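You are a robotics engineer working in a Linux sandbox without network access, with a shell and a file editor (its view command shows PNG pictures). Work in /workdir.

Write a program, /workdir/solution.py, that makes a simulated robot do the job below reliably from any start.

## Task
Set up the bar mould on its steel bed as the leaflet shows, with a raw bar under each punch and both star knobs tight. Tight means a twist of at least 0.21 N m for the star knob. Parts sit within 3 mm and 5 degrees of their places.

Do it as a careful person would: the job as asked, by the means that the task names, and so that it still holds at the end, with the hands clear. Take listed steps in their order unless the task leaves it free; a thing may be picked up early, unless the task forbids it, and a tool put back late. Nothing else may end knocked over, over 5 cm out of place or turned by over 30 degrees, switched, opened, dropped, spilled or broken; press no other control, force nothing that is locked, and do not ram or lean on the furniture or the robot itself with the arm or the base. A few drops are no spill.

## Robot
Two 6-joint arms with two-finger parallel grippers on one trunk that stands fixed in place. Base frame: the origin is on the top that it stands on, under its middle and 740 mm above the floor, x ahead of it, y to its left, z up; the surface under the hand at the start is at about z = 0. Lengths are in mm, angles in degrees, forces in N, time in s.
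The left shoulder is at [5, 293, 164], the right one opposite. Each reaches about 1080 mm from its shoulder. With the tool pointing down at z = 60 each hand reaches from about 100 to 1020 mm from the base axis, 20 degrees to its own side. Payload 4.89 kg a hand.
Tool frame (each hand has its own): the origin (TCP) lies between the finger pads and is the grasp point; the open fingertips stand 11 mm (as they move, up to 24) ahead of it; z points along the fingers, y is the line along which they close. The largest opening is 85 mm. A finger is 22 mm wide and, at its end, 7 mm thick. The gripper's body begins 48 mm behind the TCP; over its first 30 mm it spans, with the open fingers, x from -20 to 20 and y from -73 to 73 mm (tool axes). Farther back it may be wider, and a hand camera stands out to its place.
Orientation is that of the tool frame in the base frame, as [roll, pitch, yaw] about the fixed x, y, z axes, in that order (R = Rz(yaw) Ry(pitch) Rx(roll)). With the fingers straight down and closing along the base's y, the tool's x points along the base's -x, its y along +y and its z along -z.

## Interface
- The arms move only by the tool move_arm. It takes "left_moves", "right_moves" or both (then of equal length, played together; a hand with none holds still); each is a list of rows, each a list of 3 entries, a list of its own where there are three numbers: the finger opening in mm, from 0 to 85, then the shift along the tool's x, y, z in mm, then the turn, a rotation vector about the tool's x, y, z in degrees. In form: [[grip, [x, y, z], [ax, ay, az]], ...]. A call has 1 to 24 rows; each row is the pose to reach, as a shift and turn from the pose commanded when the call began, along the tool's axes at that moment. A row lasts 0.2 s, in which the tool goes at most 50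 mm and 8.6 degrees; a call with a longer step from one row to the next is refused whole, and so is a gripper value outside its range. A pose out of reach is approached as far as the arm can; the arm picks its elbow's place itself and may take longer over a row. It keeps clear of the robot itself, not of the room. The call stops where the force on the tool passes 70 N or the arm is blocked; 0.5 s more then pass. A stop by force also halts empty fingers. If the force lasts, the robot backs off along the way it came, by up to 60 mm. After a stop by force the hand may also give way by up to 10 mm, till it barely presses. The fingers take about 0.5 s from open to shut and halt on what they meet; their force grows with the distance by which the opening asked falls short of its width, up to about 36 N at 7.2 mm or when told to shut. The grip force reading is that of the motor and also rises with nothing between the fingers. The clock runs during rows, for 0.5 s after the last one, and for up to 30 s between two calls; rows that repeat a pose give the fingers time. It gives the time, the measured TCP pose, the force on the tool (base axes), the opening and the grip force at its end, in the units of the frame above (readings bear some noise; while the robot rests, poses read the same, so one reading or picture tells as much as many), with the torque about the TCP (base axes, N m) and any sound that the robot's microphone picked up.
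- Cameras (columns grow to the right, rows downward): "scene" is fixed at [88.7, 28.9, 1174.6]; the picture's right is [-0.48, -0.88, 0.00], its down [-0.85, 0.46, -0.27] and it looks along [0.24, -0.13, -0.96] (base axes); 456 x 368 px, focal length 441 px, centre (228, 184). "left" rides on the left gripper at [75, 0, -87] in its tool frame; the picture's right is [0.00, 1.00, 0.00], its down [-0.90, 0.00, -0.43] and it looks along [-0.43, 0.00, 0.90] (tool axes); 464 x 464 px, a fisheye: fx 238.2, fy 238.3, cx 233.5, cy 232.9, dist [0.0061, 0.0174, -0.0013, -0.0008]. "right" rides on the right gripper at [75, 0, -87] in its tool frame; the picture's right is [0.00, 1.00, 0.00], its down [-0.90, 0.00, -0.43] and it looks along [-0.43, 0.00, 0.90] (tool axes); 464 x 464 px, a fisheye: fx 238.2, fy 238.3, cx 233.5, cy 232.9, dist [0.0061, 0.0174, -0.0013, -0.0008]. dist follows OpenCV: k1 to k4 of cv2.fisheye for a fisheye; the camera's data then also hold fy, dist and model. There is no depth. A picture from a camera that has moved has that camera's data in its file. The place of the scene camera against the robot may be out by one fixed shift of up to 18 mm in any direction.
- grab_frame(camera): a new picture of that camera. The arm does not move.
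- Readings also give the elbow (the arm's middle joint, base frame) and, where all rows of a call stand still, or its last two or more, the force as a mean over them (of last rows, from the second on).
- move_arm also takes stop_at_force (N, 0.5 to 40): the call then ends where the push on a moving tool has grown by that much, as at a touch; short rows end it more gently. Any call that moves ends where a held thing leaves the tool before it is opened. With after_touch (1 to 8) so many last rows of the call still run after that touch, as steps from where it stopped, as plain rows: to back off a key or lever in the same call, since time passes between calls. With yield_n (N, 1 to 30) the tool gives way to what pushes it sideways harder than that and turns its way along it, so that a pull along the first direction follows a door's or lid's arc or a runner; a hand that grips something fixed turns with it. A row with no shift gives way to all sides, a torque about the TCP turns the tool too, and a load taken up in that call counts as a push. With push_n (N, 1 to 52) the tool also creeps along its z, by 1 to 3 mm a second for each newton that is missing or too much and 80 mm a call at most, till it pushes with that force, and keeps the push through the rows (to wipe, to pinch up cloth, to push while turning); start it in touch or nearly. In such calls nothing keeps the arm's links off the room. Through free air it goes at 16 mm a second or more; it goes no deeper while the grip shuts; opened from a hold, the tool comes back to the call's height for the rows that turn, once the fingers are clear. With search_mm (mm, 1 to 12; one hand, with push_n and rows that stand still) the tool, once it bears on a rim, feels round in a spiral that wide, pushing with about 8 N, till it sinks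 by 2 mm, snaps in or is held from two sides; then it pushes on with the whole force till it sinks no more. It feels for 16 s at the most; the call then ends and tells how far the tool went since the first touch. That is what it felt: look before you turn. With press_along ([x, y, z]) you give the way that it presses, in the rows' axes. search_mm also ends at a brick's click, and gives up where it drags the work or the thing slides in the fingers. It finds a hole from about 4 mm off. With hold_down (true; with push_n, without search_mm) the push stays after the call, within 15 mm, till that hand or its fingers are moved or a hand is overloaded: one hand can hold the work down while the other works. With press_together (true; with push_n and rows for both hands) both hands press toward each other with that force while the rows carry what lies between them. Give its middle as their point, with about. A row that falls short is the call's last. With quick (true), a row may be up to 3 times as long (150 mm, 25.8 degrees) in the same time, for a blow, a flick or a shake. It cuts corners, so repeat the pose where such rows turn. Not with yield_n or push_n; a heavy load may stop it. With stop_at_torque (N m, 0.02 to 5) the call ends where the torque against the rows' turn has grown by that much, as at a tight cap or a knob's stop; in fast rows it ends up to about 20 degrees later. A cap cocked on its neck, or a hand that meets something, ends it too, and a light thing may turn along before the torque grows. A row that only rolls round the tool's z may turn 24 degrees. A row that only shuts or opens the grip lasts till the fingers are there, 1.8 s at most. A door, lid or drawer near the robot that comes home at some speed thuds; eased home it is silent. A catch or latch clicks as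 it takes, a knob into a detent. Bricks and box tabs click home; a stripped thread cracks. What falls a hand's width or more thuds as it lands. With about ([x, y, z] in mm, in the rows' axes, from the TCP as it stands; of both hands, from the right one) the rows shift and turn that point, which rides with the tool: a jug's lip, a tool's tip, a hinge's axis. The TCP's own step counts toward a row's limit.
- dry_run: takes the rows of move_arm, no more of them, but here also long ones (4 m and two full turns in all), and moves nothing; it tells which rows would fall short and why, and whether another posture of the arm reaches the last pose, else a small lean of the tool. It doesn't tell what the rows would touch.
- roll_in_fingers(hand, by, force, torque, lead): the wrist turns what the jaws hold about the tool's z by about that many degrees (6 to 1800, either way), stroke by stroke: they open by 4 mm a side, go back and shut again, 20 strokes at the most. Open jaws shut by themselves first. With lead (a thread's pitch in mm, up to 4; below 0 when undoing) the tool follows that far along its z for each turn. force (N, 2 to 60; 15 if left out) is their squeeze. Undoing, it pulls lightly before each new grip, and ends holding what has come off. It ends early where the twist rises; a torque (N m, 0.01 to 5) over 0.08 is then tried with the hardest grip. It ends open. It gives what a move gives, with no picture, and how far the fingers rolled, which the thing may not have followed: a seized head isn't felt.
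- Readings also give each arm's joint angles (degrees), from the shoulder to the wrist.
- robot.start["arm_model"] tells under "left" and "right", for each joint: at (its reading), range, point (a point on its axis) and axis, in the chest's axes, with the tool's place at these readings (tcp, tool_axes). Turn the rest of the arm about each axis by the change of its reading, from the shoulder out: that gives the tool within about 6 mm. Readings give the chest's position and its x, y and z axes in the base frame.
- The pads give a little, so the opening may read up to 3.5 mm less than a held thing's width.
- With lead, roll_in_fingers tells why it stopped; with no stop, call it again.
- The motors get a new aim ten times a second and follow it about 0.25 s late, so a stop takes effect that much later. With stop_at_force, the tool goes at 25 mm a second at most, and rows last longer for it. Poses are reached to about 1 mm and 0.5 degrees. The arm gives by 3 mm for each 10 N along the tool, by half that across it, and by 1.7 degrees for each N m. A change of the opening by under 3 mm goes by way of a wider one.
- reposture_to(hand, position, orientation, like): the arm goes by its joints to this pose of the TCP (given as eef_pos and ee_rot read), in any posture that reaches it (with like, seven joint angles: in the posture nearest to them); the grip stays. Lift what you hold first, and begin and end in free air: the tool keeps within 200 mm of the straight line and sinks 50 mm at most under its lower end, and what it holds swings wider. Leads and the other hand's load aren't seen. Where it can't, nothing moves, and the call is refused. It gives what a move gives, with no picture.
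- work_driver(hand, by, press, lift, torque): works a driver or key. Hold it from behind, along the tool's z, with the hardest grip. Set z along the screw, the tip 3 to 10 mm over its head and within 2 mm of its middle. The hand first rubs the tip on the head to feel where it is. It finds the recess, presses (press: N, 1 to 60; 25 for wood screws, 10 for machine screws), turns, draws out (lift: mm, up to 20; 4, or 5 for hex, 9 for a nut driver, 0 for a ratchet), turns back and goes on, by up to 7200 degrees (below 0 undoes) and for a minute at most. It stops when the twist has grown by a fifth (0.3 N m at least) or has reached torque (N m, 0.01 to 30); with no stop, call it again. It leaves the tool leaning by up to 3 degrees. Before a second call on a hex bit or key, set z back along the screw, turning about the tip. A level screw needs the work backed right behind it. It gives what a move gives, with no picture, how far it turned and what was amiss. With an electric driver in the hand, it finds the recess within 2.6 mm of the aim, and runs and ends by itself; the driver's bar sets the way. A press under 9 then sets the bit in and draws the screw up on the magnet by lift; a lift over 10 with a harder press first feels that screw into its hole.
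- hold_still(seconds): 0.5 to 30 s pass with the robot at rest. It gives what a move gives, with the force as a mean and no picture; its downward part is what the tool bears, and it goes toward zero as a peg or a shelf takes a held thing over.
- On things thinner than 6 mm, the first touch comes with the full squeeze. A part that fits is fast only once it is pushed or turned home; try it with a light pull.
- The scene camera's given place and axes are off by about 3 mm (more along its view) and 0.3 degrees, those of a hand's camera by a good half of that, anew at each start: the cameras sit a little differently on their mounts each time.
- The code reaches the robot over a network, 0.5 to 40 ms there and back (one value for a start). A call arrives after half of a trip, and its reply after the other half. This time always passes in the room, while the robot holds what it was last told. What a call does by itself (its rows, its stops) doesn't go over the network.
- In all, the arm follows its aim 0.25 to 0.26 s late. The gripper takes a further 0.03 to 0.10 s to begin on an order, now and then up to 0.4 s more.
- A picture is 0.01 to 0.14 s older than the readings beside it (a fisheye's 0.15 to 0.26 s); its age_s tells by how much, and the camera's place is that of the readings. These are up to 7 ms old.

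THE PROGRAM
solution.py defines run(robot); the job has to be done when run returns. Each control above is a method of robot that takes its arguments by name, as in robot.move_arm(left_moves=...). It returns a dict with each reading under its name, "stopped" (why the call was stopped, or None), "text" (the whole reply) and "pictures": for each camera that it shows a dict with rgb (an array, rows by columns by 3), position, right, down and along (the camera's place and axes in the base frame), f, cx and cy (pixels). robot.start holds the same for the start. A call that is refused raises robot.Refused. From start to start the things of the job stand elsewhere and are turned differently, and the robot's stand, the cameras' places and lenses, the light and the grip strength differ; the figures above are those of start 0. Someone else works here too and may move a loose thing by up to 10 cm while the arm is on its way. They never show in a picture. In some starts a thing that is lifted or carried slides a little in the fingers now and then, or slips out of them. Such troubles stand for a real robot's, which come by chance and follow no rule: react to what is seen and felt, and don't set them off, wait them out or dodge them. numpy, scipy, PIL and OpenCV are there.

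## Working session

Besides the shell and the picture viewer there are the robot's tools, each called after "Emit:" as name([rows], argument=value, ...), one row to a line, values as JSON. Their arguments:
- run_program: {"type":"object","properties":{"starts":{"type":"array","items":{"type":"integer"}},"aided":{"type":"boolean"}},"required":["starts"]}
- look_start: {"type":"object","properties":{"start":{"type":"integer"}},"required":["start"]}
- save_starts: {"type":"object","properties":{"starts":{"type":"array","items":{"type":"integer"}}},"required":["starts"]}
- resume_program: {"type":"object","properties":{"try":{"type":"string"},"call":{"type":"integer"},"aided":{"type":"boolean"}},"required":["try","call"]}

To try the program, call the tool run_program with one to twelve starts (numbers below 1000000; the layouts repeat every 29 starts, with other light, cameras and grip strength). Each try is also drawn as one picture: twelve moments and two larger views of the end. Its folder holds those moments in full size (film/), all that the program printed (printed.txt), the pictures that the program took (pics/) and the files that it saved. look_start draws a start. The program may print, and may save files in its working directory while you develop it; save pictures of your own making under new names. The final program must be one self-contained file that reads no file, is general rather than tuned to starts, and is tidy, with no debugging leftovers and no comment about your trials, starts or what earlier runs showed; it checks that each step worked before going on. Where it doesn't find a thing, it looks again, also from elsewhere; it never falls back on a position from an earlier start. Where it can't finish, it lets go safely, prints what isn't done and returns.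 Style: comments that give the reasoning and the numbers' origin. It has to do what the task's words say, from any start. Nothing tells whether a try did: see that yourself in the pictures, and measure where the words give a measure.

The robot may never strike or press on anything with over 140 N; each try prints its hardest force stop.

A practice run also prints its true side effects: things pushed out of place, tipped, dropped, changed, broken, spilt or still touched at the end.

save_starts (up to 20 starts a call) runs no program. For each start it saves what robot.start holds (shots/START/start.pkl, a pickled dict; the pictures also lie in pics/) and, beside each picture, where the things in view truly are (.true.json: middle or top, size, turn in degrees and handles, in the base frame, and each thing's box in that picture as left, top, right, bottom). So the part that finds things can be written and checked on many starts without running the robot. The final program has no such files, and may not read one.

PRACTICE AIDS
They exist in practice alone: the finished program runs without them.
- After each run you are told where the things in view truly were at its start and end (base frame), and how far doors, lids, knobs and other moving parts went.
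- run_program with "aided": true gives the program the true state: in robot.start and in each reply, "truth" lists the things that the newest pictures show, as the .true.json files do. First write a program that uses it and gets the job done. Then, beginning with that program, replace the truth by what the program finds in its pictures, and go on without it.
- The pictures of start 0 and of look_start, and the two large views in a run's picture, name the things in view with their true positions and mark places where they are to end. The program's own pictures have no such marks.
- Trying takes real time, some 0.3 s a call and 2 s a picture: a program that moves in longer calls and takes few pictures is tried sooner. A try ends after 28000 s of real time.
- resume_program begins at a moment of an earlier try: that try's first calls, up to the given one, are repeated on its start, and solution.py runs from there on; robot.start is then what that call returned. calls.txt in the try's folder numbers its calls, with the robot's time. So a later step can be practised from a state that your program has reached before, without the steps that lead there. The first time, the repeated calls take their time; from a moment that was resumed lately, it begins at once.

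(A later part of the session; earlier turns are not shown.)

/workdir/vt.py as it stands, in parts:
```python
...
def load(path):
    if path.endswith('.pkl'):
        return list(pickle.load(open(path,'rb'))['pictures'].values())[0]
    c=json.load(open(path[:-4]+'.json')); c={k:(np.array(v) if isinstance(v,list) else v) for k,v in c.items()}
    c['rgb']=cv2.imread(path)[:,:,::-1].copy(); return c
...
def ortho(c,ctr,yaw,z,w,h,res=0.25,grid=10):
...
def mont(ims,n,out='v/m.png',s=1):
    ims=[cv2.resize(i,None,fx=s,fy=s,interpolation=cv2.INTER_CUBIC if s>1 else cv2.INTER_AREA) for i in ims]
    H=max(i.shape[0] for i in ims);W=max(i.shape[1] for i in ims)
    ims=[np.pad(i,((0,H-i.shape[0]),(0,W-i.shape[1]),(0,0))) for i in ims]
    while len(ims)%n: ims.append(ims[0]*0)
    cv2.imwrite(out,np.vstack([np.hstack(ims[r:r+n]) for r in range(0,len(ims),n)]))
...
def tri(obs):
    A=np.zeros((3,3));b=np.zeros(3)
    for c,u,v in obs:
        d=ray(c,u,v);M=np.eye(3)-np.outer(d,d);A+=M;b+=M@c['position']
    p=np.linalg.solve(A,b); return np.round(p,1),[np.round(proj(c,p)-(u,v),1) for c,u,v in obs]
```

View /workdir/v/m.png

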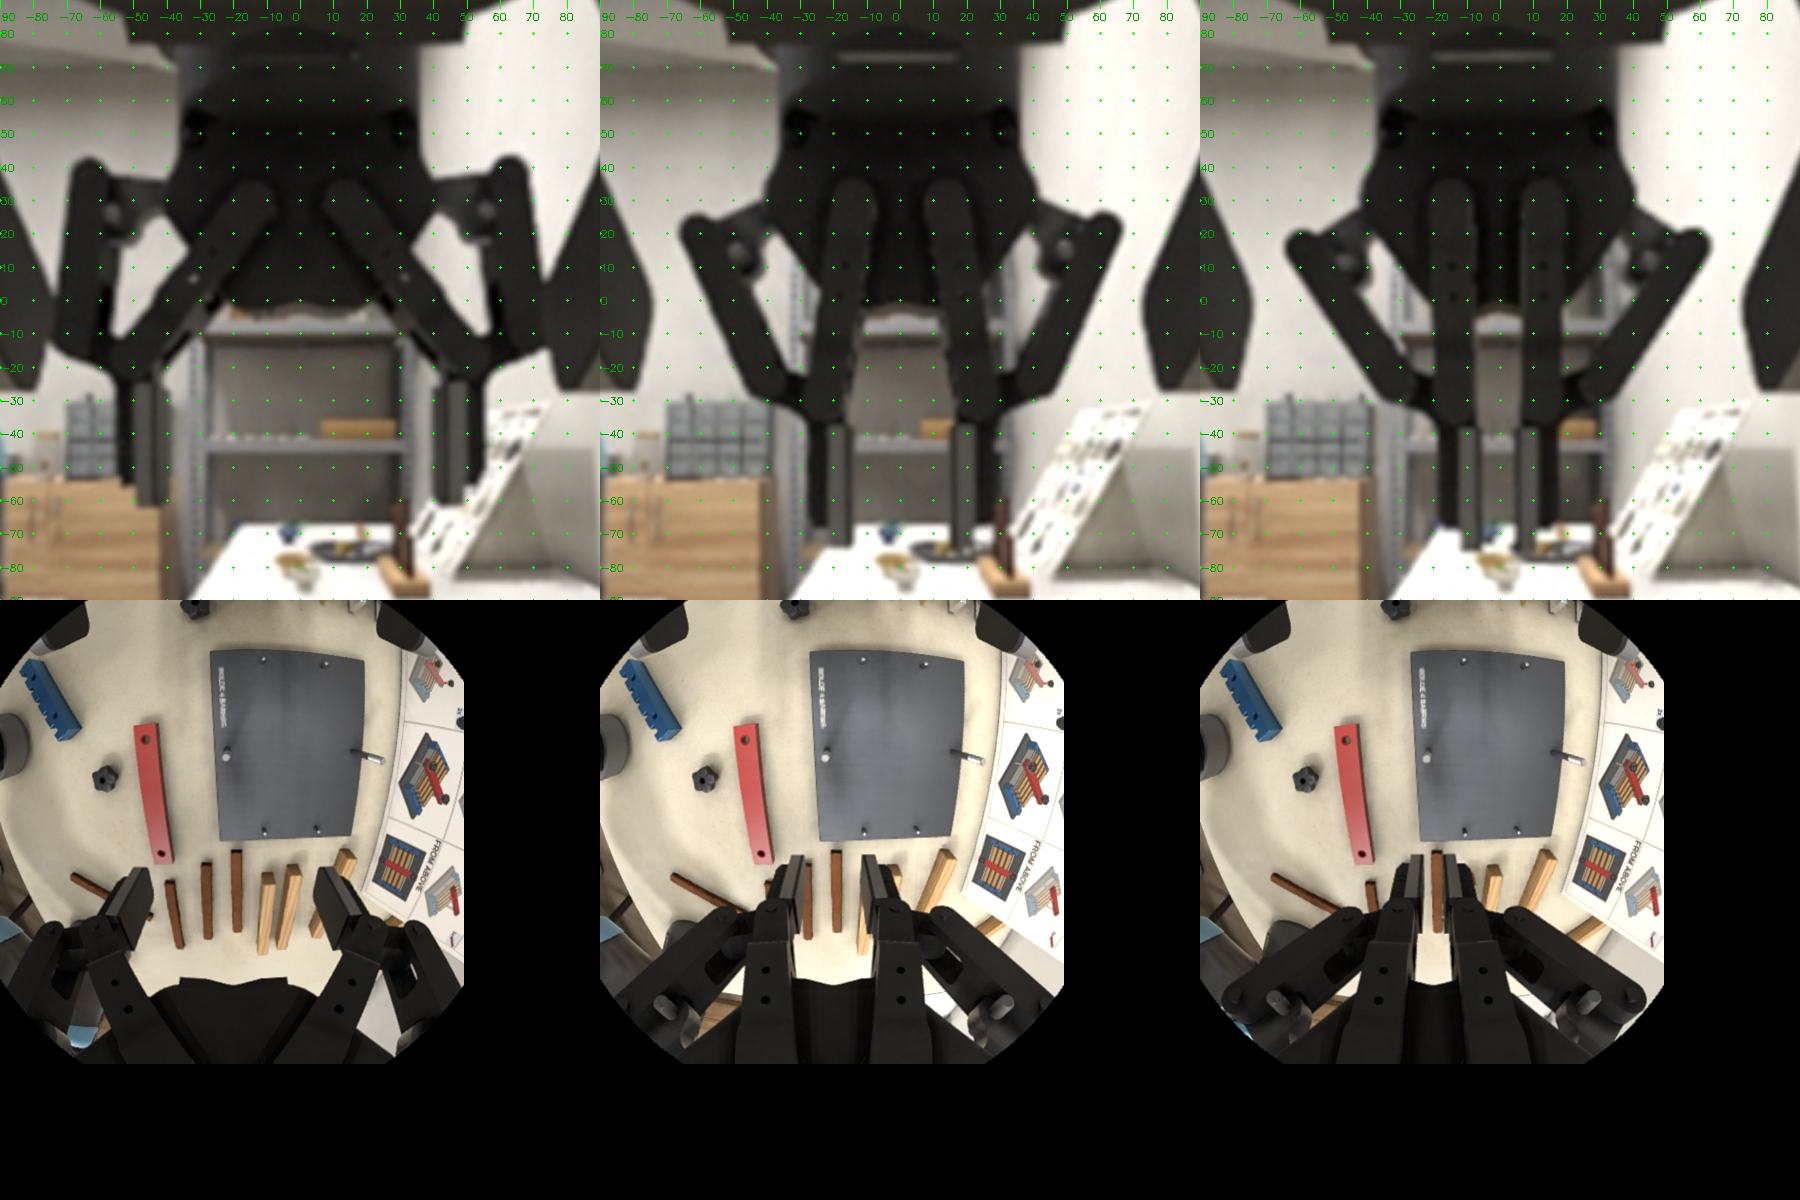

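```bash
cd /workdir; python3 -c "
from vt import *
L=lambda k:load(f'runs/005_start0/b{k}.pkl')
F=lambda k,u,v:(L(k),463-(u-464*(k%4)),463-(v-464*(k//4)))
print('knob',tri([F(10,1176,1188),F(11,1641,1175),F(1,601,381),F(2,1028,409)]))
print('hole',tri([F(12,136,1637),F(3,1603,385),F(4,339,748)]),tri([F(12,342,1631),F(3,1790,357),F(4,302,643)]))
mont([ortho(L(8),(460,236),-94,20,220,220,0.4),ortho(L(9),(460,236),-94,20,220,220,0.4),ortho(L(6),(460,236),-94,20,220,220,0.4),
 ortho(L(10),(322,133),0,22,55,55,0.1,5),ortho(L(11),(322,133),0,22,55,55,0.1,5),ortho(L(12),(254,-98),-88,14,220,220,0.4)],3)
"
```

```text
knob (array([310.2, 128.8,  19.2]), [array([0.3, 2.4]), array([-0.1, -1.7]), array([ 1. , -2.9]), array([-1.6,  1.8])])
hole (array([249. , -27.7,  13.2]), [array([-0. ,  0.4]), array([ 0.5, -0.7]), array([0.3, 0.3])]) (array([ 252.7, -179.4,   10.1]), [array([0.2, 0.4]), array([ 0.3, -1. ]), array([0.3, 0.5])])
```

View /workdir/v/m.png

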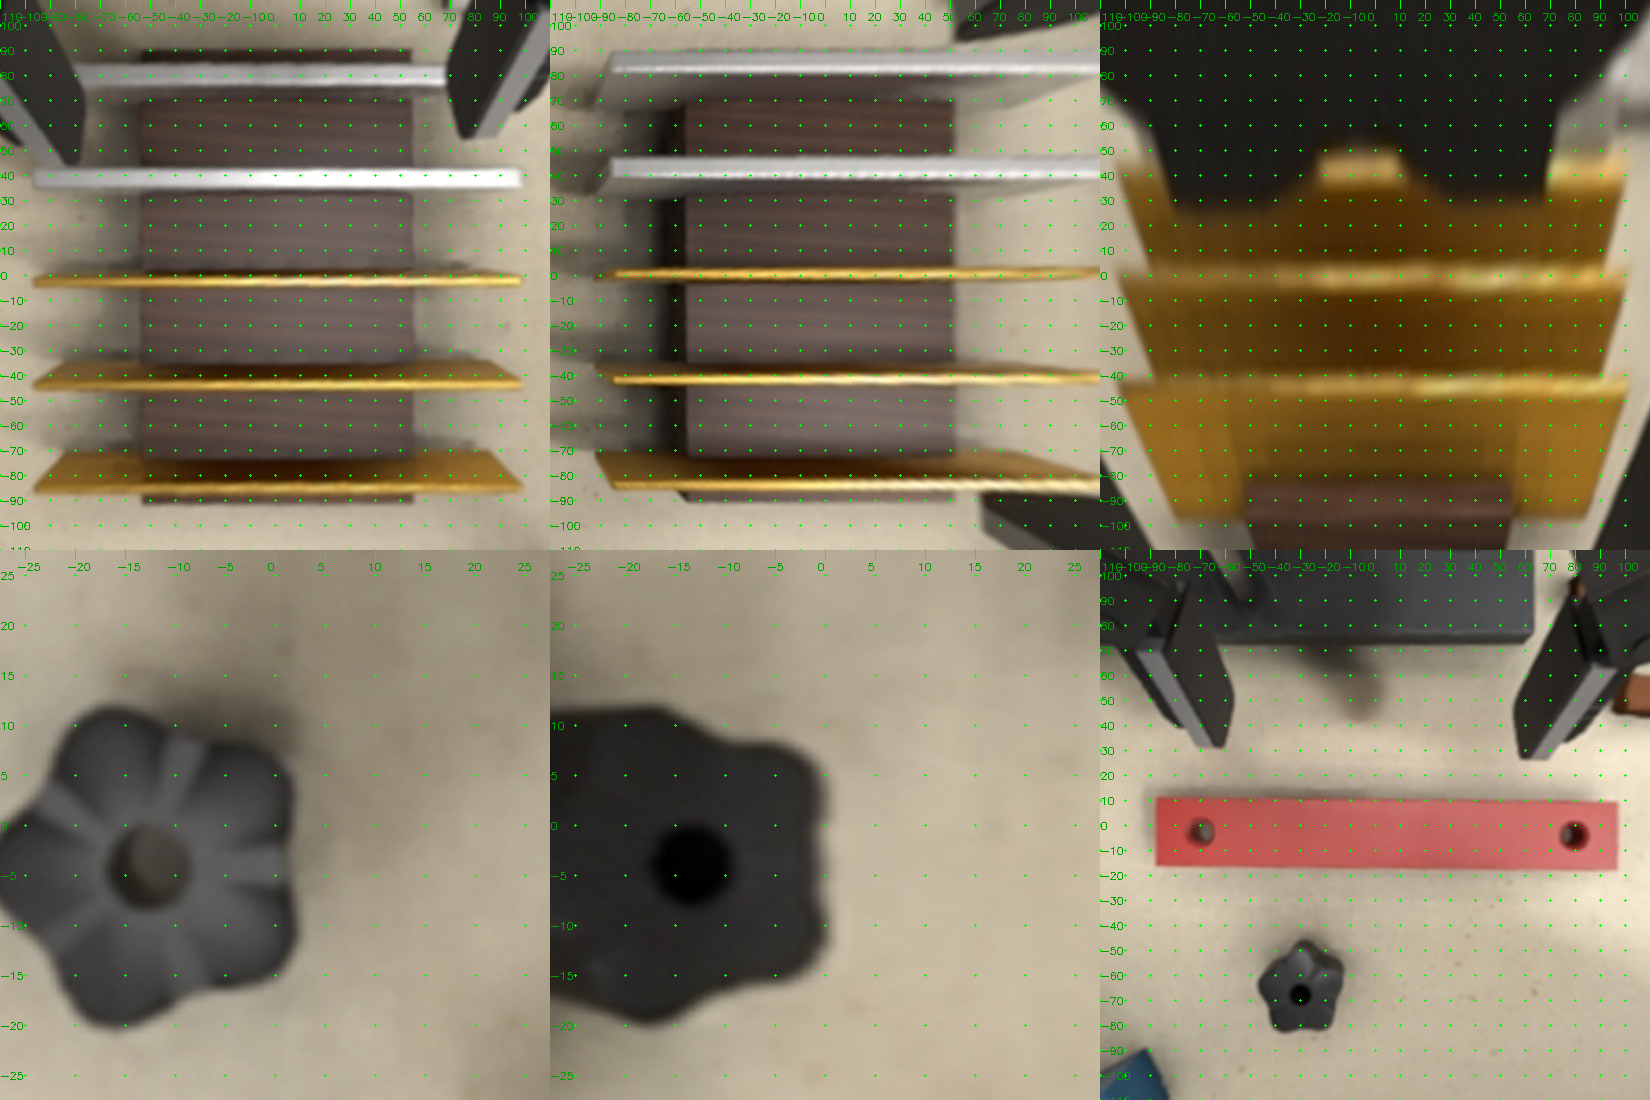

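```bash
cd /workdir; mkdir -p src; cat > src/a_model.py <<'E'
"""Set up the four-bar mould on its steel bed, in the order of the leaflet.

The leaflet's steps: two end blocks on the bed's pins, slots inward; three
dividers and two side walls in the slots; a raw bar in each channel; a punch on
each bar; the clamp bar over the studs; both star knobs screwed tight.

Everything is found with the hand cameras, whose mounts are first calibrated on
the bed. Each part is looked at just before it is gripped, in the fingers just
before it is fitted, and in its seat afterwards. Units: mm, degrees, N, N m.
"""
from dataclasses import dataclass, replace
from functools import cached_property
from itertools import product

import cv2
import numpy as np
from scipy.optimize import least_squares
from scipy.spatial.transform import Rotation

UP = np.array([0.0, 0.0, 1.0])


# ------------------------------------------------------------------ the kit

@dataclass(frozen=True)
class Kind:
    """A sort of thing. Its own x runs along its length, its z upward."""
    name: str
    length: float
    width: float
    height: float
    colour: str
    bite: float = 0.0    # how far the fingertips reach below its top
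    count: int = 1


# Sizes are those of the kit. A bite leaves the fingertips 2 mm or more over
# whatever is beside the part: the table, the rack or the mould's plates.
BED = Kind("steel bed", 230, 180, 12, "dark")
RACK = Kind("rack", 182, 110, 20, "walnut")
BLOCK = Kind("end block", 128, 24, 30, "blue", bite=20, count=2)
DIVIDER = Kind("brass divider", 180, 4, 30, "brass", bite=14, count=3)
WALL = Kind("side wall", 180, 8, 30, "steel", bite=14, count=2)
RAW = Kind("raw bar", 162, 17, 12, "paste", bite=7.5, count=4)
PUNCH = Kind("punch", 165, 18, 32, "wood", bite=11, count=4)
CLAMP = Kind("clamp bar", 186, 28, 14, "red", bite=11)
KNOB = Kind("star knob", 33, 33, 22, "dark", bite=14, count=2)
PARTS = (BLOCK, DIVIDER, WALL, RAW, PUNCH, CLAMP, KNOB)

PIN_X, PIN_Y, PIN_TOP = 99.5, 34.0, 28.0    # the bed's pins, from its middle
STUD_Y, STUD_TOP = 76.0, 82.0               # its two M8 studs
HOLE_BACK = 4.0                             # a block's holes, behind its middle
SLOT_DEPTH = 8.0
DIVIDER_SLOTS = (0.0, -23.0, 23.0)          # channels are 19 wide
WALL_SLOTS = (-48.0, 48.0)
CHANNELS = (-11.5, 11.5, -34.5, 34.5)
RACK_FLOOR = 8.0                            # plates stand this high in the rack
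LOBE_AT, LOBE_RADIUS = 10.0, 7.0            # the five round lobes of a knob

# The leaflet is an A3 sheet that leans back on a stand against the room's wall.
SHEET_WIDTH, SHEET_LENGTH, SHEET_LEAN = 424.0, 305.0, np.radians(58)
STAND = Kind("leaflet stand", SHEET_WIDTH, 150, 0, "paper")


def wrap(angle, period=360.0):
    return (angle + period / 2) % period - period / 2


def turn_z(angle):
    return Rotation.from_euler("z", angle, degrees=True).as_matrix()


def turn_by(vector):
    return Rotation.from_rotvec(vector, degrees=True).as_matrix()


def spread(low, high, step):
    """Even samples from low to high, both included, at most step apart."""
    return np.linspace(low, high, int(np.ceil(abs(high - low) / step)) + 1)


def lattice(xs, ys, zs):
    return np.array(list(product(xs, ys, zs)), float)


@dataclass(frozen=True, eq=False)
class Frame:
    """A place and three axes (columns), as seen from an outer frame."""
    origin: np.ndarray
    axes: np.ndarray

    def outer(self, points):
        return np.asarray(points) @ self.axes.T + self.origin

    def inner(self, points):
        return (np.asarray(points) - self.origin) @ self.axes

    def __matmul__(self, other):
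        return Frame(self.outer(other.origin), self.axes @ other.axes)

    def inverse(self):
        return Frame(-self.origin @ self.axes, self.axes.T)

    def nudged(self, change):
        """Shifted along and turned about its own axes by six numbers."""
        return self @ Frame(np.asarray(change[:3], float), turn_by(change[3:]))

    def raised(self, height):
        return Frame(self.origin + height * UP, self.axes)

    @property
    def yaw(self):
        return np.degrees(np.arctan2(self.axes[1, 0], self.axes[0, 0]))


def level(x, y, z, yaw=0.0):
    return Frame(np.array([x, y, z], float), turn_z(yaw))


@dataclass(eq=False)
class Thing:
    """A thing in the room; its frame lies in the middle of its top face."""
    kind: Kind
    frame: Frame
    score: float = 1.0


# ---------------------------------------------------------------- the robot

OPEN = 85.0
ARM_BASE = {"left": np.array([60.0, 420.0]), "right": np.array([60.0, -420.0])}
SIDE = {"left": 1, "right": -1}
SHOULDER_Z, SHOULDER_OFFSET, WRIST_OFFSET = 164.0, 138.0, 127.0    # from arm_model


def fingertip(opening):
    """How far the fingertips stand ahead of the TCP: 11 open, 24 nearly shut.

    Each finger swings on a link of 57.5 mm."""
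    return np.sqrt(57.5 ** 2 - (opening / 2 - 5.5) ** 2) - 33.0


def body_spheres(readings):
    """The robot's parts near the table (mast, bases, upper arms) as spheres."""
    rods = [([0, 0, 15], [0, 0, 60], 52), ([45, 0, 100], [-90, 0, 100], 32),
            ([0, 0, 110], [-165, 0, 770], 22)]
    for name, base in ARM_BASE.items():
        swing = np.radians(readings[name + "_joint angles"][0])
        aside = -np.array([np.sin(swing), SIDE[name] * np.cos(swing), 0])
        hub = np.array([*base, SHOULDER_Z])
        shoulder = hub + SHOULDER_OFFSET * aside
        rods += [([*base, 0], [*base, 10], 76), ([*base, 40], hub, 62), (hub, shoulder + 20 * aside, 66),
                 (shoulder, readings[name + "_elbow"] + SHOULDER_OFFSET * aside, 56)]
    spheres = []
    for start, end, radius in rods:
        way = np.subtract(end, start)
        for share in spread(0, 1, 0.6 * radius / np.linalg.norm(way)):
            spheres.append([*(start + share * way), radius])
    return np.array(spheres)


def sheet_frame(stand):
    """The leaflet's sheet: origin mid of its lower edge, y up its slope."""
    yaw = wrap(stand.yaw + 90, 180) - 90
    front = level(*stand.origin, yaw).nudged([0, -STAND.width / 2, 0, 0, 0, 0])
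    return front.nudged([0, 0, 0, np.degrees(SHEET_LEAN), 0, 0])


E
cat > src/b_vision.py <<'E'
# ------------------------------------------------------------------- seeing

class Camera:
    """A hand's fisheye camera: its lens, and its mount in the tool frame."""

    def __init__(self, picture, tool):
        self.focal = np.array([picture["f"], picture["fy"]])
        self.centre = np.array([picture["cx"], picture["cy"]])
        self.bend = np.r_[picture["dist"][::-1], 1.0]
        axes = np.column_stack([picture[key] for key in ("right", "down", "along")])
        given = Frame(np.array(picture["position"]), Rotation.from_matrix(axes).as_matrix())
        self.given_mount = self.mount = tool.inverse() @ given
        self.shape = picture["rgb"].shape[:2]
        flat = (np.dstack(np.indices(self.shape)[::-1]) - self.centre) / self.focal
        radius = np.linalg.norm(flat, axis=2, keepdims=True) + 1e-9
        angle = radius
        for _ in range(8):
            angle = radius / np.polyval(self.bend, angle ** 2)
        self.rays = np.dstack([flat / radius * np.sin(angle), np.cos(angle)]).astype(np.float32)
        self.lit = angle[..., 0] < 1.0    # the picture is black beyond 60 degrees

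    def project(self, points):
        """Pixels of points given in the tool frame."""
        seen = self.mount.inner(points)
        radius = np.linalg.norm(seen[..., :2], axis=-1, keepdims=True) + 1e-9
        angle = np.arctan2(radius, seen[..., 2:])
        return self.centre + self.focal * seen[..., :2] * angle * np.polyval(self.bend, angle ** 2) / radius

    def past_fingers(self, opening):
        """The pixels that the gripper itself leaves free."""
        gap, tip = opening / 2, fingertip(opening)
        pad = lattice((-11.5, 11.5), (gap - 0.3, gap + 14), (tip - 42, tip - 20, tip + 1))
        links = np.vstack([lattice((-20, 20), (gap + 1, gap + 16), [tip - 37]),
                           lattice((-15, 15), [gap + 37], [tip - 44]),
                           lattice((-20, 20), (6, 78), (-70, -100))])
        body = lattice((-20, 20, 60), (-40, 0, 40), (-100,)), lattice((-20, 20), (-40, 0, 40), (-47,))
        free = self.lit.astype(np.uint8)
        for solid in (pad, pad * [1, -1, 1], links, links * [1, -1, 1], np.vstack(body)):
            cv2.fillConvexPoly(free, cv2.convexHull(self.project(solid).round().astype(np.int32)), 0)
        return free > 0


def ramp(value, zero, one):
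    return np.clip((value - zero) / (one - zero), 0, 1)


def sample(image, pixels, mode=cv2.INTER_LINEAR):
    """The image at an array of pixels (rows by columns by 2); 0 outside it."""
    pixels = pixels.astype(np.float32)
    return cv2.remap(image, pixels[..., 0], pixels[..., 1], mode)


# Weights on (R, G, B), in table colours, that make a part stand out from what
# is around it. They sum to 0 where they can, so that shadows leave no edge.
CONTRAST = {"blue": (-1, 0, 1), "brass": (1, 0, -1), "wood": (1, 0, -1), "paste": (1, -0.5, -0.5),
            "red": (1, -1, 0), "steel": (-1.5, 0, 2), "dark": (-0.5, -0.3, 0)}


class View:
    """One picture of a hand camera, with where the tool stood."""

    def __init__(self, rgb, camera, tool, opening, spheres, room):
        self.camera, self.tool, self.opening = camera, tool, opening
        self.spheres, self.room = spheres, room
        self.rgb = rgb.astype(np.float32) + 4    # keeps ratios calm in black

    @property
    def eye(self):
        return self.tool @ self.camera.mount

    def project(self, points):
        return self.camera.project(self.tool.inner(points))

    def meet(self, plane):
        """Where each pixel's ray meets a frame's x-y plane, in that frame."""
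        eye = plane.inverse() @ self.eye
        rays = self.camera.rays @ eye.axes.T.astype(np.float32)
        reach = -eye.origin[2] / (rays[..., 2:] + 1e-9)
        return np.moveaxis(eye.origin[:2] + np.where(reach > 0, reach, 1e6) * rays[..., :2], 2, 0)

    @cached_property
    def past_robot(self):
        free = self.camera.past_fingers(self.opening)
        for centre, radius in zip(self.eye.inner(self.spheres[:, :3]), self.spheres[:, 3]):
            tangent = np.sqrt(max(centre @ centre - radius ** 2, 1.0))
            free &= self.camera.rays @ centre.astype(np.float32) < tangent
        return free

    @property
    def clear(self):
        """1 where neither the robot nor the leaflet is in the way, else 0."""
        return self.past_sheet if self.room.sheet else self.past_robot.astype(np.float32)

    @cached_property
    def past_sheet(self):
        across, up = self.meet(self.room.sheet)
        hidden = (abs(across) < SHEET_WIDTH / 2 + 4) & (up > 35) & (up < SHEET_LENGTH + 10)
        return (self.past_robot & ~hidden).astype(np.float32)

    @cached_property
    def balanced(self):
        """The picture in units of the table's colour: that takes out light and cast."""
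        x, y = self.meet(level(0, 0, 0))
        front = self.room.sheet.origin[0] if self.room.sheet else 480
        aside = abs(y - self.room.sheet.origin[1]) > 270 if self.room.sheet else False
        on_table = (x > -60) & (abs(y) < 500) & ((x < front) | (aside & (x < front + 170)))
        pixels = self.rgb[on_table & (self.clear > 0)]
        if len(pixels) < 500:
            pixels = self.rgb[self.past_robot]
        return self.rgb / np.median(pixels[pixels[:, 2] >= np.percentile(pixels[:, 2], 65)], axis=0)

    def likeness(self, colour):
        """How well each pixel fits a colour, from 0 to 1.

        The bounds lie between the materials' measured log ratios (R/G, B/G): wood
        (.16, -.2), paste (.37, -.3), brass (.2, -.5), steel and paper (-.05, .13)."""
        logs = np.log(self.balanced)
        light, red, blue = logs[..., 1], logs[..., 0] - logs[..., 1], logs[..., 2] - logs[..., 1]
        hue, strength = np.degrees(np.arctan2(red, -blue)), np.hypot(red, blue)
        grey = ramp(blue - red, 0.04, 0.11) * ramp(strength, 0.4, 0.3)
        return {
            "blue": lambda: ramp(blue - red, 0.45, 0.7),
            "red": lambda: ramp(red, 0.25, 0.4) * ramp(hue, 68, 80),
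            "brass": lambda: ramp(strength, 0.15, 0.3) * ramp(hue, 35, 29) * ramp(hue, -10, 0),
            "wood": lambda: ramp(strength, 0.09, 0.16) * ramp(hue, 26, 32) * ramp(hue, 60, 50)
            * ramp(strength - 0.25 * light, 0.58, 0.48),
            "paste": lambda: ramp(strength, 0.24, 0.36) * ramp(hue, 39, 45) * ramp(hue, 72, 62),
            "walnut": lambda: ramp(hue, 55, 65) * ramp(hue, 170, 150) * ramp(light, -0.3, -0.5)
            * ramp(strength, 0.45, 0.35),
            "dark": lambda: ramp(light - 2 * (blue - red), -0.35, -0.6) * ramp(strength, 0.4, 0.3)
            * ramp(red, 0.08, 0.02) * np.maximum(grey, ramp(light, -0.8, -1.1)),
            "steel": lambda: grey * ramp(light, -1.0, -0.7) * ramp(red, 0.04, 0.0),
            "paper": lambda: grey * ramp(light, -0.75, -0.5),
        }[colour]().astype(np.float32)

    def contrast(self, colour):
        return self.balanced @ np.array(CONTRAST[colour], np.float32)

    def sees(self, points):
        return sample(self.clear, self.project(points)[None])[0] > 0.99


def footprint(kind, yaw, cell):
    """Masks of a kind's top face and of a band round it, on a grid of cells."""
    half = int((np.hypot(kind.length, kind.width) / 2 + 10) / cell)
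    x, y = np.mgrid[-half:half + 1, -half:half + 1] * cell
    along, across, _ = np.moveaxis(np.dstack([x, y, 0 * x]) @ turn_z(yaw), 2, 0)
    outside = np.maximum(abs(along) - kind.length / 2, abs(across) - kind.width / 2)
    if kind.length == kind.width:
        outside = np.hypot(x, y) - kind.width / 2 + 1
    face = ramp(outside, 0, -cell)
    band = ramp(outside, 2, 2 + cell) * ramp(outside, 8, 8 - cell)
    return [(mask / mask.sum()).astype(np.float32) for mask in (face, band)]


TABLE = (-60, 790, -660, 660)    # x and y limits of where things may lie


def search(views, kind, height, area=TABLE, least=0.35, cell=2.0):
    """Things of a kind with their tops at that height, the likeliest first.

    The views are laid onto the plane of the tops, where they all agree on the
    top face; that map is then matched with the kind's footprint at each turn."""
    x, y = np.meshgrid(np.arange(*area[:2], cell), np.arange(*area[2:], cell), indexing="ij")
    points = np.dstack([x, y, np.full(x.shape, float(height))])
    votes, weights = np.zeros(x.shape, np.float32), np.zeros(x.shape, np.float32)
    for view in views:
        pixels = view.project(points)
        way = view.eye.origin - points
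        distance = np.linalg.norm(way, axis=2)
        weight = sample(view.clear, pixels) * (way[..., 2] / distance) ** 4 * (300 / distance)    # steep and near
        votes += weight * sample(view.likeness(kind.colour), pixels)
        weights += weight
    chart = votes / (weights + 0.004)
    yaws = np.arange(0, 180, 2 if kind.width < 10 else 3) if kind.length != kind.width else [0]
    best, best_yaw = np.full(x.shape, -1.0), np.zeros(x.shape)
    for yaw in yaws:
        face, band = footprint(kind, yaw, cell)
        score = cv2.filter2D(chart, -1, face - band, borderType=cv2.BORDER_CONSTANT)
        best_yaw[score > best] = yaw
        best = np.maximum(best, score)
    found = []
    while best.max() > least and len(found) < kind.count + 4:
        at = np.unravel_index(best.argmax(), best.shape)
        found.append(Thing(kind, level(*points[at], best_yaw[at]), best[at]))
        near = abs(found[-1].frame.inner(points))
        best[(near[..., 0] < 0.75 * kind.length) & (near[..., 1] < kind.width + 8)] = -1
    return found


def outline(kind, eye):
    """Points on a kind's silhouette seen from eye (in its own frame), with
    their outward directions and the number of the side that each is on."""
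    points, normals, sides = [], [], []
    if kind is KNOB:
        for lobe, angle in product(range(5), np.arange(-40, 41, 10)):
            normal = turn_z(72 * lobe + angle)[:, 0]
            point = LOBE_AT * turn_z(72 * lobe)[:, 0] + LOBE_RADIUS * normal - 2 * UP
            if (eye - point) @ normal < 0.05 * eye[2]:
                points.append(point), normals.append(normal), sides.append(0)
        return np.array(points), np.array(normals), np.array(sides)
    halves = (kind.length / 2, kind.width / 2)
    for side in range(4):
        normal, along, _ = turn_z(90 * side).T
        out, half = halves[side % 2], halves[1 - side % 2]
        # Where a side's face shows, the silhouette is its lower edge; but steel
        # mirrors the table, so that only its top stands out.
        shows = eye @ normal > out and kind.colour != "steel"
        for place in spread(-half + min(2.5, half / 2), half - min(2.5, half / 2), min(3, half / 4)):
            slotted = kind is BLOCK and side == 1 and min(abs(place - np.r_[DIVIDER_SLOTS, WALL_SLOTS])) < 7
            if not slotted:
                points.append(out * normal + place * along - shows * kind.height * UP)
                normals.append(normal), sides.append(side)
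    return np.array(points), np.array(normals), np.array(sides)


@dataclass
class Edges:
    """Where a thing's outline points were found in a view."""
    view: View
    points: np.ndarray    # in the thing's frame
    sides: np.ndarray
    pixels: np.ndarray
    normals: np.ndarray    # in the picture
    sharp: np.ndarray      # whether there was an edge at all

    def misses(self, frame):
        return ((self.view.project(frame.outer(self.points)) - self.pixels) * self.normals).sum(axis=1)


def find_edges(view, kind, frame, reach):
    """Look up to reach pixels across the expected outline for the part's edge."""
    points, normals, sides = outline(kind, frame.inner(view.eye.origin))
    pixels = view.project(frame.outer(points))
    along = view.project(frame.outer(points + 0.5 * np.cross(UP, normals))) - pixels
    along /= np.linalg.norm(along, axis=1, keepdims=True)
    outward = along[:, ::-1] * [-1, 1]
    steps = np.arange(-reach - 1, reach + 1.1, 0.25)
    lines = pixels[:, None] + steps[:, None] * outward[:, None]
    contrast = view.contrast(kind.colour)
    profile = np.mean([sample(contrast, lines + k * along[:, None], cv2.INTER_CUBIC) for k in (-1, 0, 1)], axis=0)
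    free = sample(view.past_robot.astype(np.float32), lines) > 0.99
    fall = (profile[:, :-8] - profile[:, 8:]) * (free[:, :-8] & free[:, 8:])    # over two pixels
    steps = steps[4:-4]
    peak = np.clip((fall * (1 - 0.5 * (steps / reach) ** 2)).argmax(axis=1), 2, len(steps) - 3)
    around = peak[:, None] + np.arange(-2, 3)
    top = np.take_along_axis(fall, around, axis=1)
    curve = np.minimum(top[:, 0] - 2 * top[:, 2] + top[:, 4], -1e-6)
    offset = steps[peak] + 0.5 * np.clip((top[:, 0] - top[:, 4]) / (2 * curve), -1, 1)
    middle = free.shape[1] // 2
    keep = free[:, middle - 6:middle + 7].all(axis=1)
    return Edges(view, points[keep], sides[keep], (pixels + offset[:, None] * outward)[keep],
                 outward[keep], top[keep, 2] > 0.03)


ON_TABLE = (8, 8, 0.01, 0.01, 0.01, 8)    # how unsure a frame is: shifts, turns


def fit(views, kind, frame, doubt=ON_TABLE, reaches=(8, 4, 2)):
    """Refine a thing's frame from its edges. Gives the frame and, for each of
    its four sides, the share of points that fit (nan for a side out of view)."""
    change = np.zeros(6)
    for reach in reaches:
        edges = [find_edges(view, kind, frame.nudged(change), reach) for view in views]

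        def misses(change):
            moved = frame.nudged(change)
            return np.concatenate([e.misses(moved)[e.sharp] for e in edges] + [0.5 * change / doubt])

        change = least_squares(misses, change, loss="soft_l1", f_scale=0.3, x_scale=doubt).x
    frame = frame.nudged(change)
    good = np.concatenate([e.sharp & (abs(e.misses(frame)) < 1.3) for e in edges])
    sides = np.concatenate([e.sides for e in edges])
    return frame, np.array([good[sides == k].mean() if (sides == k).sum() > 1 else np.nan for k in range(4)])


def calibrate(views, bed):
    """Find the bed's frame and the cameras' true mounts together.

    A mount's error turns with the hand and the bed does not, so views from
    all sides tell them apart. The priors are the mounts' stated errors."""
    cameras = list({id(view.camera): view.camera for view in views}.values())
    doubt = np.r_[ON_TABLE, np.tile([2, 2, 2, 0.2, 0.2, 0.2], len(cameras))]

    def apply(change):
        for camera, part in zip(cameras, change[6:].reshape(-1, 6)):
            camera.mount = camera.given_mount.nudged(part)
        return bed.nudged(change[:6])

    change = np.zeros(len(doubt))
    for reach in (8, 4, 2):
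        edges = [find_edges(view, BED, apply(change), reach) for view in views]

        def misses(change):
            moved = apply(change)    # lower edges are left out: they blend into their shadow
            return np.concatenate([e.misses(moved)[e.sharp & (e.points[:, 2] == 0)] for e in edges]
                                  + [0.5 * change / doubt])

        change = least_squares(misses, change, loss="soft_l1", f_scale=0.3, x_scale=doubt).x
    return apply(change), np.median(abs(misses(change)))


E
cat > build.sh <<'E'
#!/bin/bash
# ./build.sh [dev]  -> solution.py
cd /workdir; cat src/[a-e]_*.py > solution.py; cp solution.py sol.py
[ -n "$1" ] && cat "$@" >> solution.py
python3 -m py_compile solution.py
E
chmod +x build.sh; ./build.sh
cat > t1.py <<'E'
from sol import *
import pickle,glob,time,sys
np.set_printoptions(precision=2,suppress=True,linewidth=200)
class Room: sheet=None
def elbow(h,j):
    s=SIDE[h];a=np.radians(j[0]);b=np.radians(j[1]);return np.r_[ARM_BASE[h]+425*np.sin(b)*np.array([np.cos(a),-s*np.sin(a)]),164+425*np.cos(b)]
def loadviews(f):
    S=pickle.load(open(f,'rb')); room=Room(); cams={}; V=[]; T=[]
    for s in S:
        tool=Frame(np.array(s['pos']),Rotation.from_euler('xyz',s['rot'],degrees=True).as_matrix())
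        if s['h'] not in cams: cams[s['h']]=Camera(s['pic'],tool)
        rd={}
        for h in SIDE: rd[h+'_joint angles']=s['joints'][h]; rd[h+'_elbow']=elbow(h,s['joints'][h])
        v=View(s['pic']['rgb'],cams[s['h']],tool,s['width'],body_spheres(rd),room); v.tag=s['tag']; V.append(v)
        for t in s['truth']:
            if t not in T: T.append(t)
    return V,room,T
if __name__=='__main__':
  for f in sorted(glob.glob('runs/*/survey.pkl')):
    V,room,T=loadviews(f); sv=[v for v in V if v.tag[0]=='s']; t0=time.time()
    st=search(sv,STAND,0,least=.1,cell=4); print([(t.frame.origin,t.frame.yaw,t.score) for t in st[:2]])
    room.sheet=sheet_frame(st[0].frame)
    bed=search(sv,BED,12,cell=3); print([(t.frame.origin,t.frame.yaw,t.score) for t in bed[:2]])
    b,r=calibrate(V,bed[0].frame); print(b.origin,b.yaw,r,time.time()-t0)
    for k in PARTS+(RACK,):
        for z in {DIVIDER:(38,),WALL:(30,38)}.get(k,(k.height,)):
            F=search(V,k,z,least=.2)
            print(k.name,z,[(int(t.frame.origin[0]),int(t.frame.origin[1]),round(t.frame.yaw),round(float(t.score),2)) for t in F])
    print(time.time()-t0)
E
python3 t1.py
```

```text
[(array([ 580., -592.,    0.]), np.float64(0.0), np.float64(0.3164393901824951)), (array([716., -68.,   0.]), np.float64(89.99999999999999), np.float64(0.22671397030353546))]
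[(array([390.,  30.,  12.]), np.float64(89.99999999999999), np.float64(0.9292489886283875))]
[391.08  27.87  12.  ] 89.79743003463363 0.09422600577512175 5.801882982254028
end block 30 [(174, 242, 99, 0.9), (46, 270, 90, 0.77)]
brass divider 38 [(286, 314, 80, 0.67), (362, 302, 80, 0.64), (324, 308, 80, 0.63)]
side wall 30 [(520, 348, 88, 0.83), (400, 300, 80, 0.81), (312, -658, 0, 0.52), (294, -596, 0, 0.44), (574, 582, 0, 0.42), (786, -70, 90, 0.38)]
side wall 38 [(400, 298, 80, 0.88), (520, 348, 88, 0.63), (310, -658, 0, 0.52), (290, -590, 0, 0.44), (574, 576, 0, 0.43), (782, -78, 90, 0.38)]
raw bar 12 [(200, -232, 84, 0.88), (252, -286, 93, 0.86), (140, -98, 99, 0.85), (308, -216, 90, 0.85)]
punch 32 [(400, -268, 93, 0.92), (600, -328, 168, 0.9), (350, -252, 84, 0.87), (452, -266, 87, 0.86), (476, -330, 12, 0.2)]
clamp bar 14 [(152, 38, 177, 0.9)]
star knob 22 [(50, -268, 0, 0.89), (232, 128, 0, 0.76), (526, 114, 0, 0.51), (528, -2, 0, 0.49), (106, -340, 0, 0.48), (520, -108, 0, 0.44)]
rack 20 [(382, 300, 171, 0.55)]
48.207319498062134
[(array([ 420., -632.,    0.]), np.float64(168.0), np.float64(0.3323671817779541)), (array([716., -52.,   0.]), np.float64(89.99999999999999), np.float64(0.29908937215805054))]
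[(array([396.,   3.,  12.]), np.float64(89.99999999999999), np.float64(0.9519243240356445))]
[395.73   3.13  12.  ] 90.54250703208868 0.10458476186255591 5.342567205429077
end block 30 [(230, 202, 111, 0.91), (116, 278, 24, 0.8)]
brass divider 38 [(388, 258, 90, 0.76), (426, 258, 90, 0.74), (350, 258, 90, 0.71)]
side wall 30 [(532, 32, 94, 0.9), (594, 326, 110, 0.83), (364, -658, 0, 0.48), (524, -658, 0, 0.48), (660, -658, 0, 0.45), (298, -594, 0, 0.43)]
side wall 38 [(528, 30, 92, 0.74), (592, 322, 108, 0.61), (394, -658, 0, 0.48), (530, -658, 0, 0.47), (666, -658, 0, 0.44), (298, -590, 0, 0.44)]
raw bar 12 [(346, -254, 90, 0.87), (308, -286, 87, 0.84), (134, -22, 123, 0.83), (228, -186, 117, 0.83), (282, -296, 114, 0.24)]
punch 32 [(526, -244, 90, 0.9), (398, -292, 87, 0.88), (488, -266, 90, 0.87), (446, -228, 90, 0.86)]
clamp bar 14 [(254, 22, 96, 0.89)]
star knob 22 [(108, -178, 0, 0.87), (302, 204, 0, 0.74), (586, 110, 0, 0.49), (588, -4, 0, 0.48), (578, -114, 0, 0.45), (468, 100, 0, 0.43)]
rack 20 [(444, 260, 0, 0.55)]
36.53336477279663
```

```bash
cd /workdir; cat > t2.py <<'E'
from t1 import *
from vt import mont
ims=[]
for f in sorted(glob.glob('runs/*/survey.pkl')):
    V,room,T=loadviews(f); sv=[v for v in V if v.tag[0]=='s']
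    x,y=np.meshgrid(np.arange(800,-60,-2.),np.arange(700,-700,-2.),indexing='ij'); P=np.dstack([x,y,0*x])
    A=0;W=0;C=0
    for v in sv:
        q=v.project(P);way=v.eye.origin-P;d=np.linalg.norm(way,axis=2)
        w=sample(v.clear,q)*(way[...,2]/d)**4
        A=A+w[...,None]*sample(v.balanced,q);W=W+w;C=C+w*sample(v.likeness('paper'),q)
    ims+=[np.clip(A/(W[...,None]+1e-3)*170,0,255).astype(np.uint8)[:,:,::-1],np.dstack([(255*C/(W+1e-3)).astype(np.uint8)]*3)]
mont(ims,2)
E
python3 t2.py
```

```text
(no output)
```

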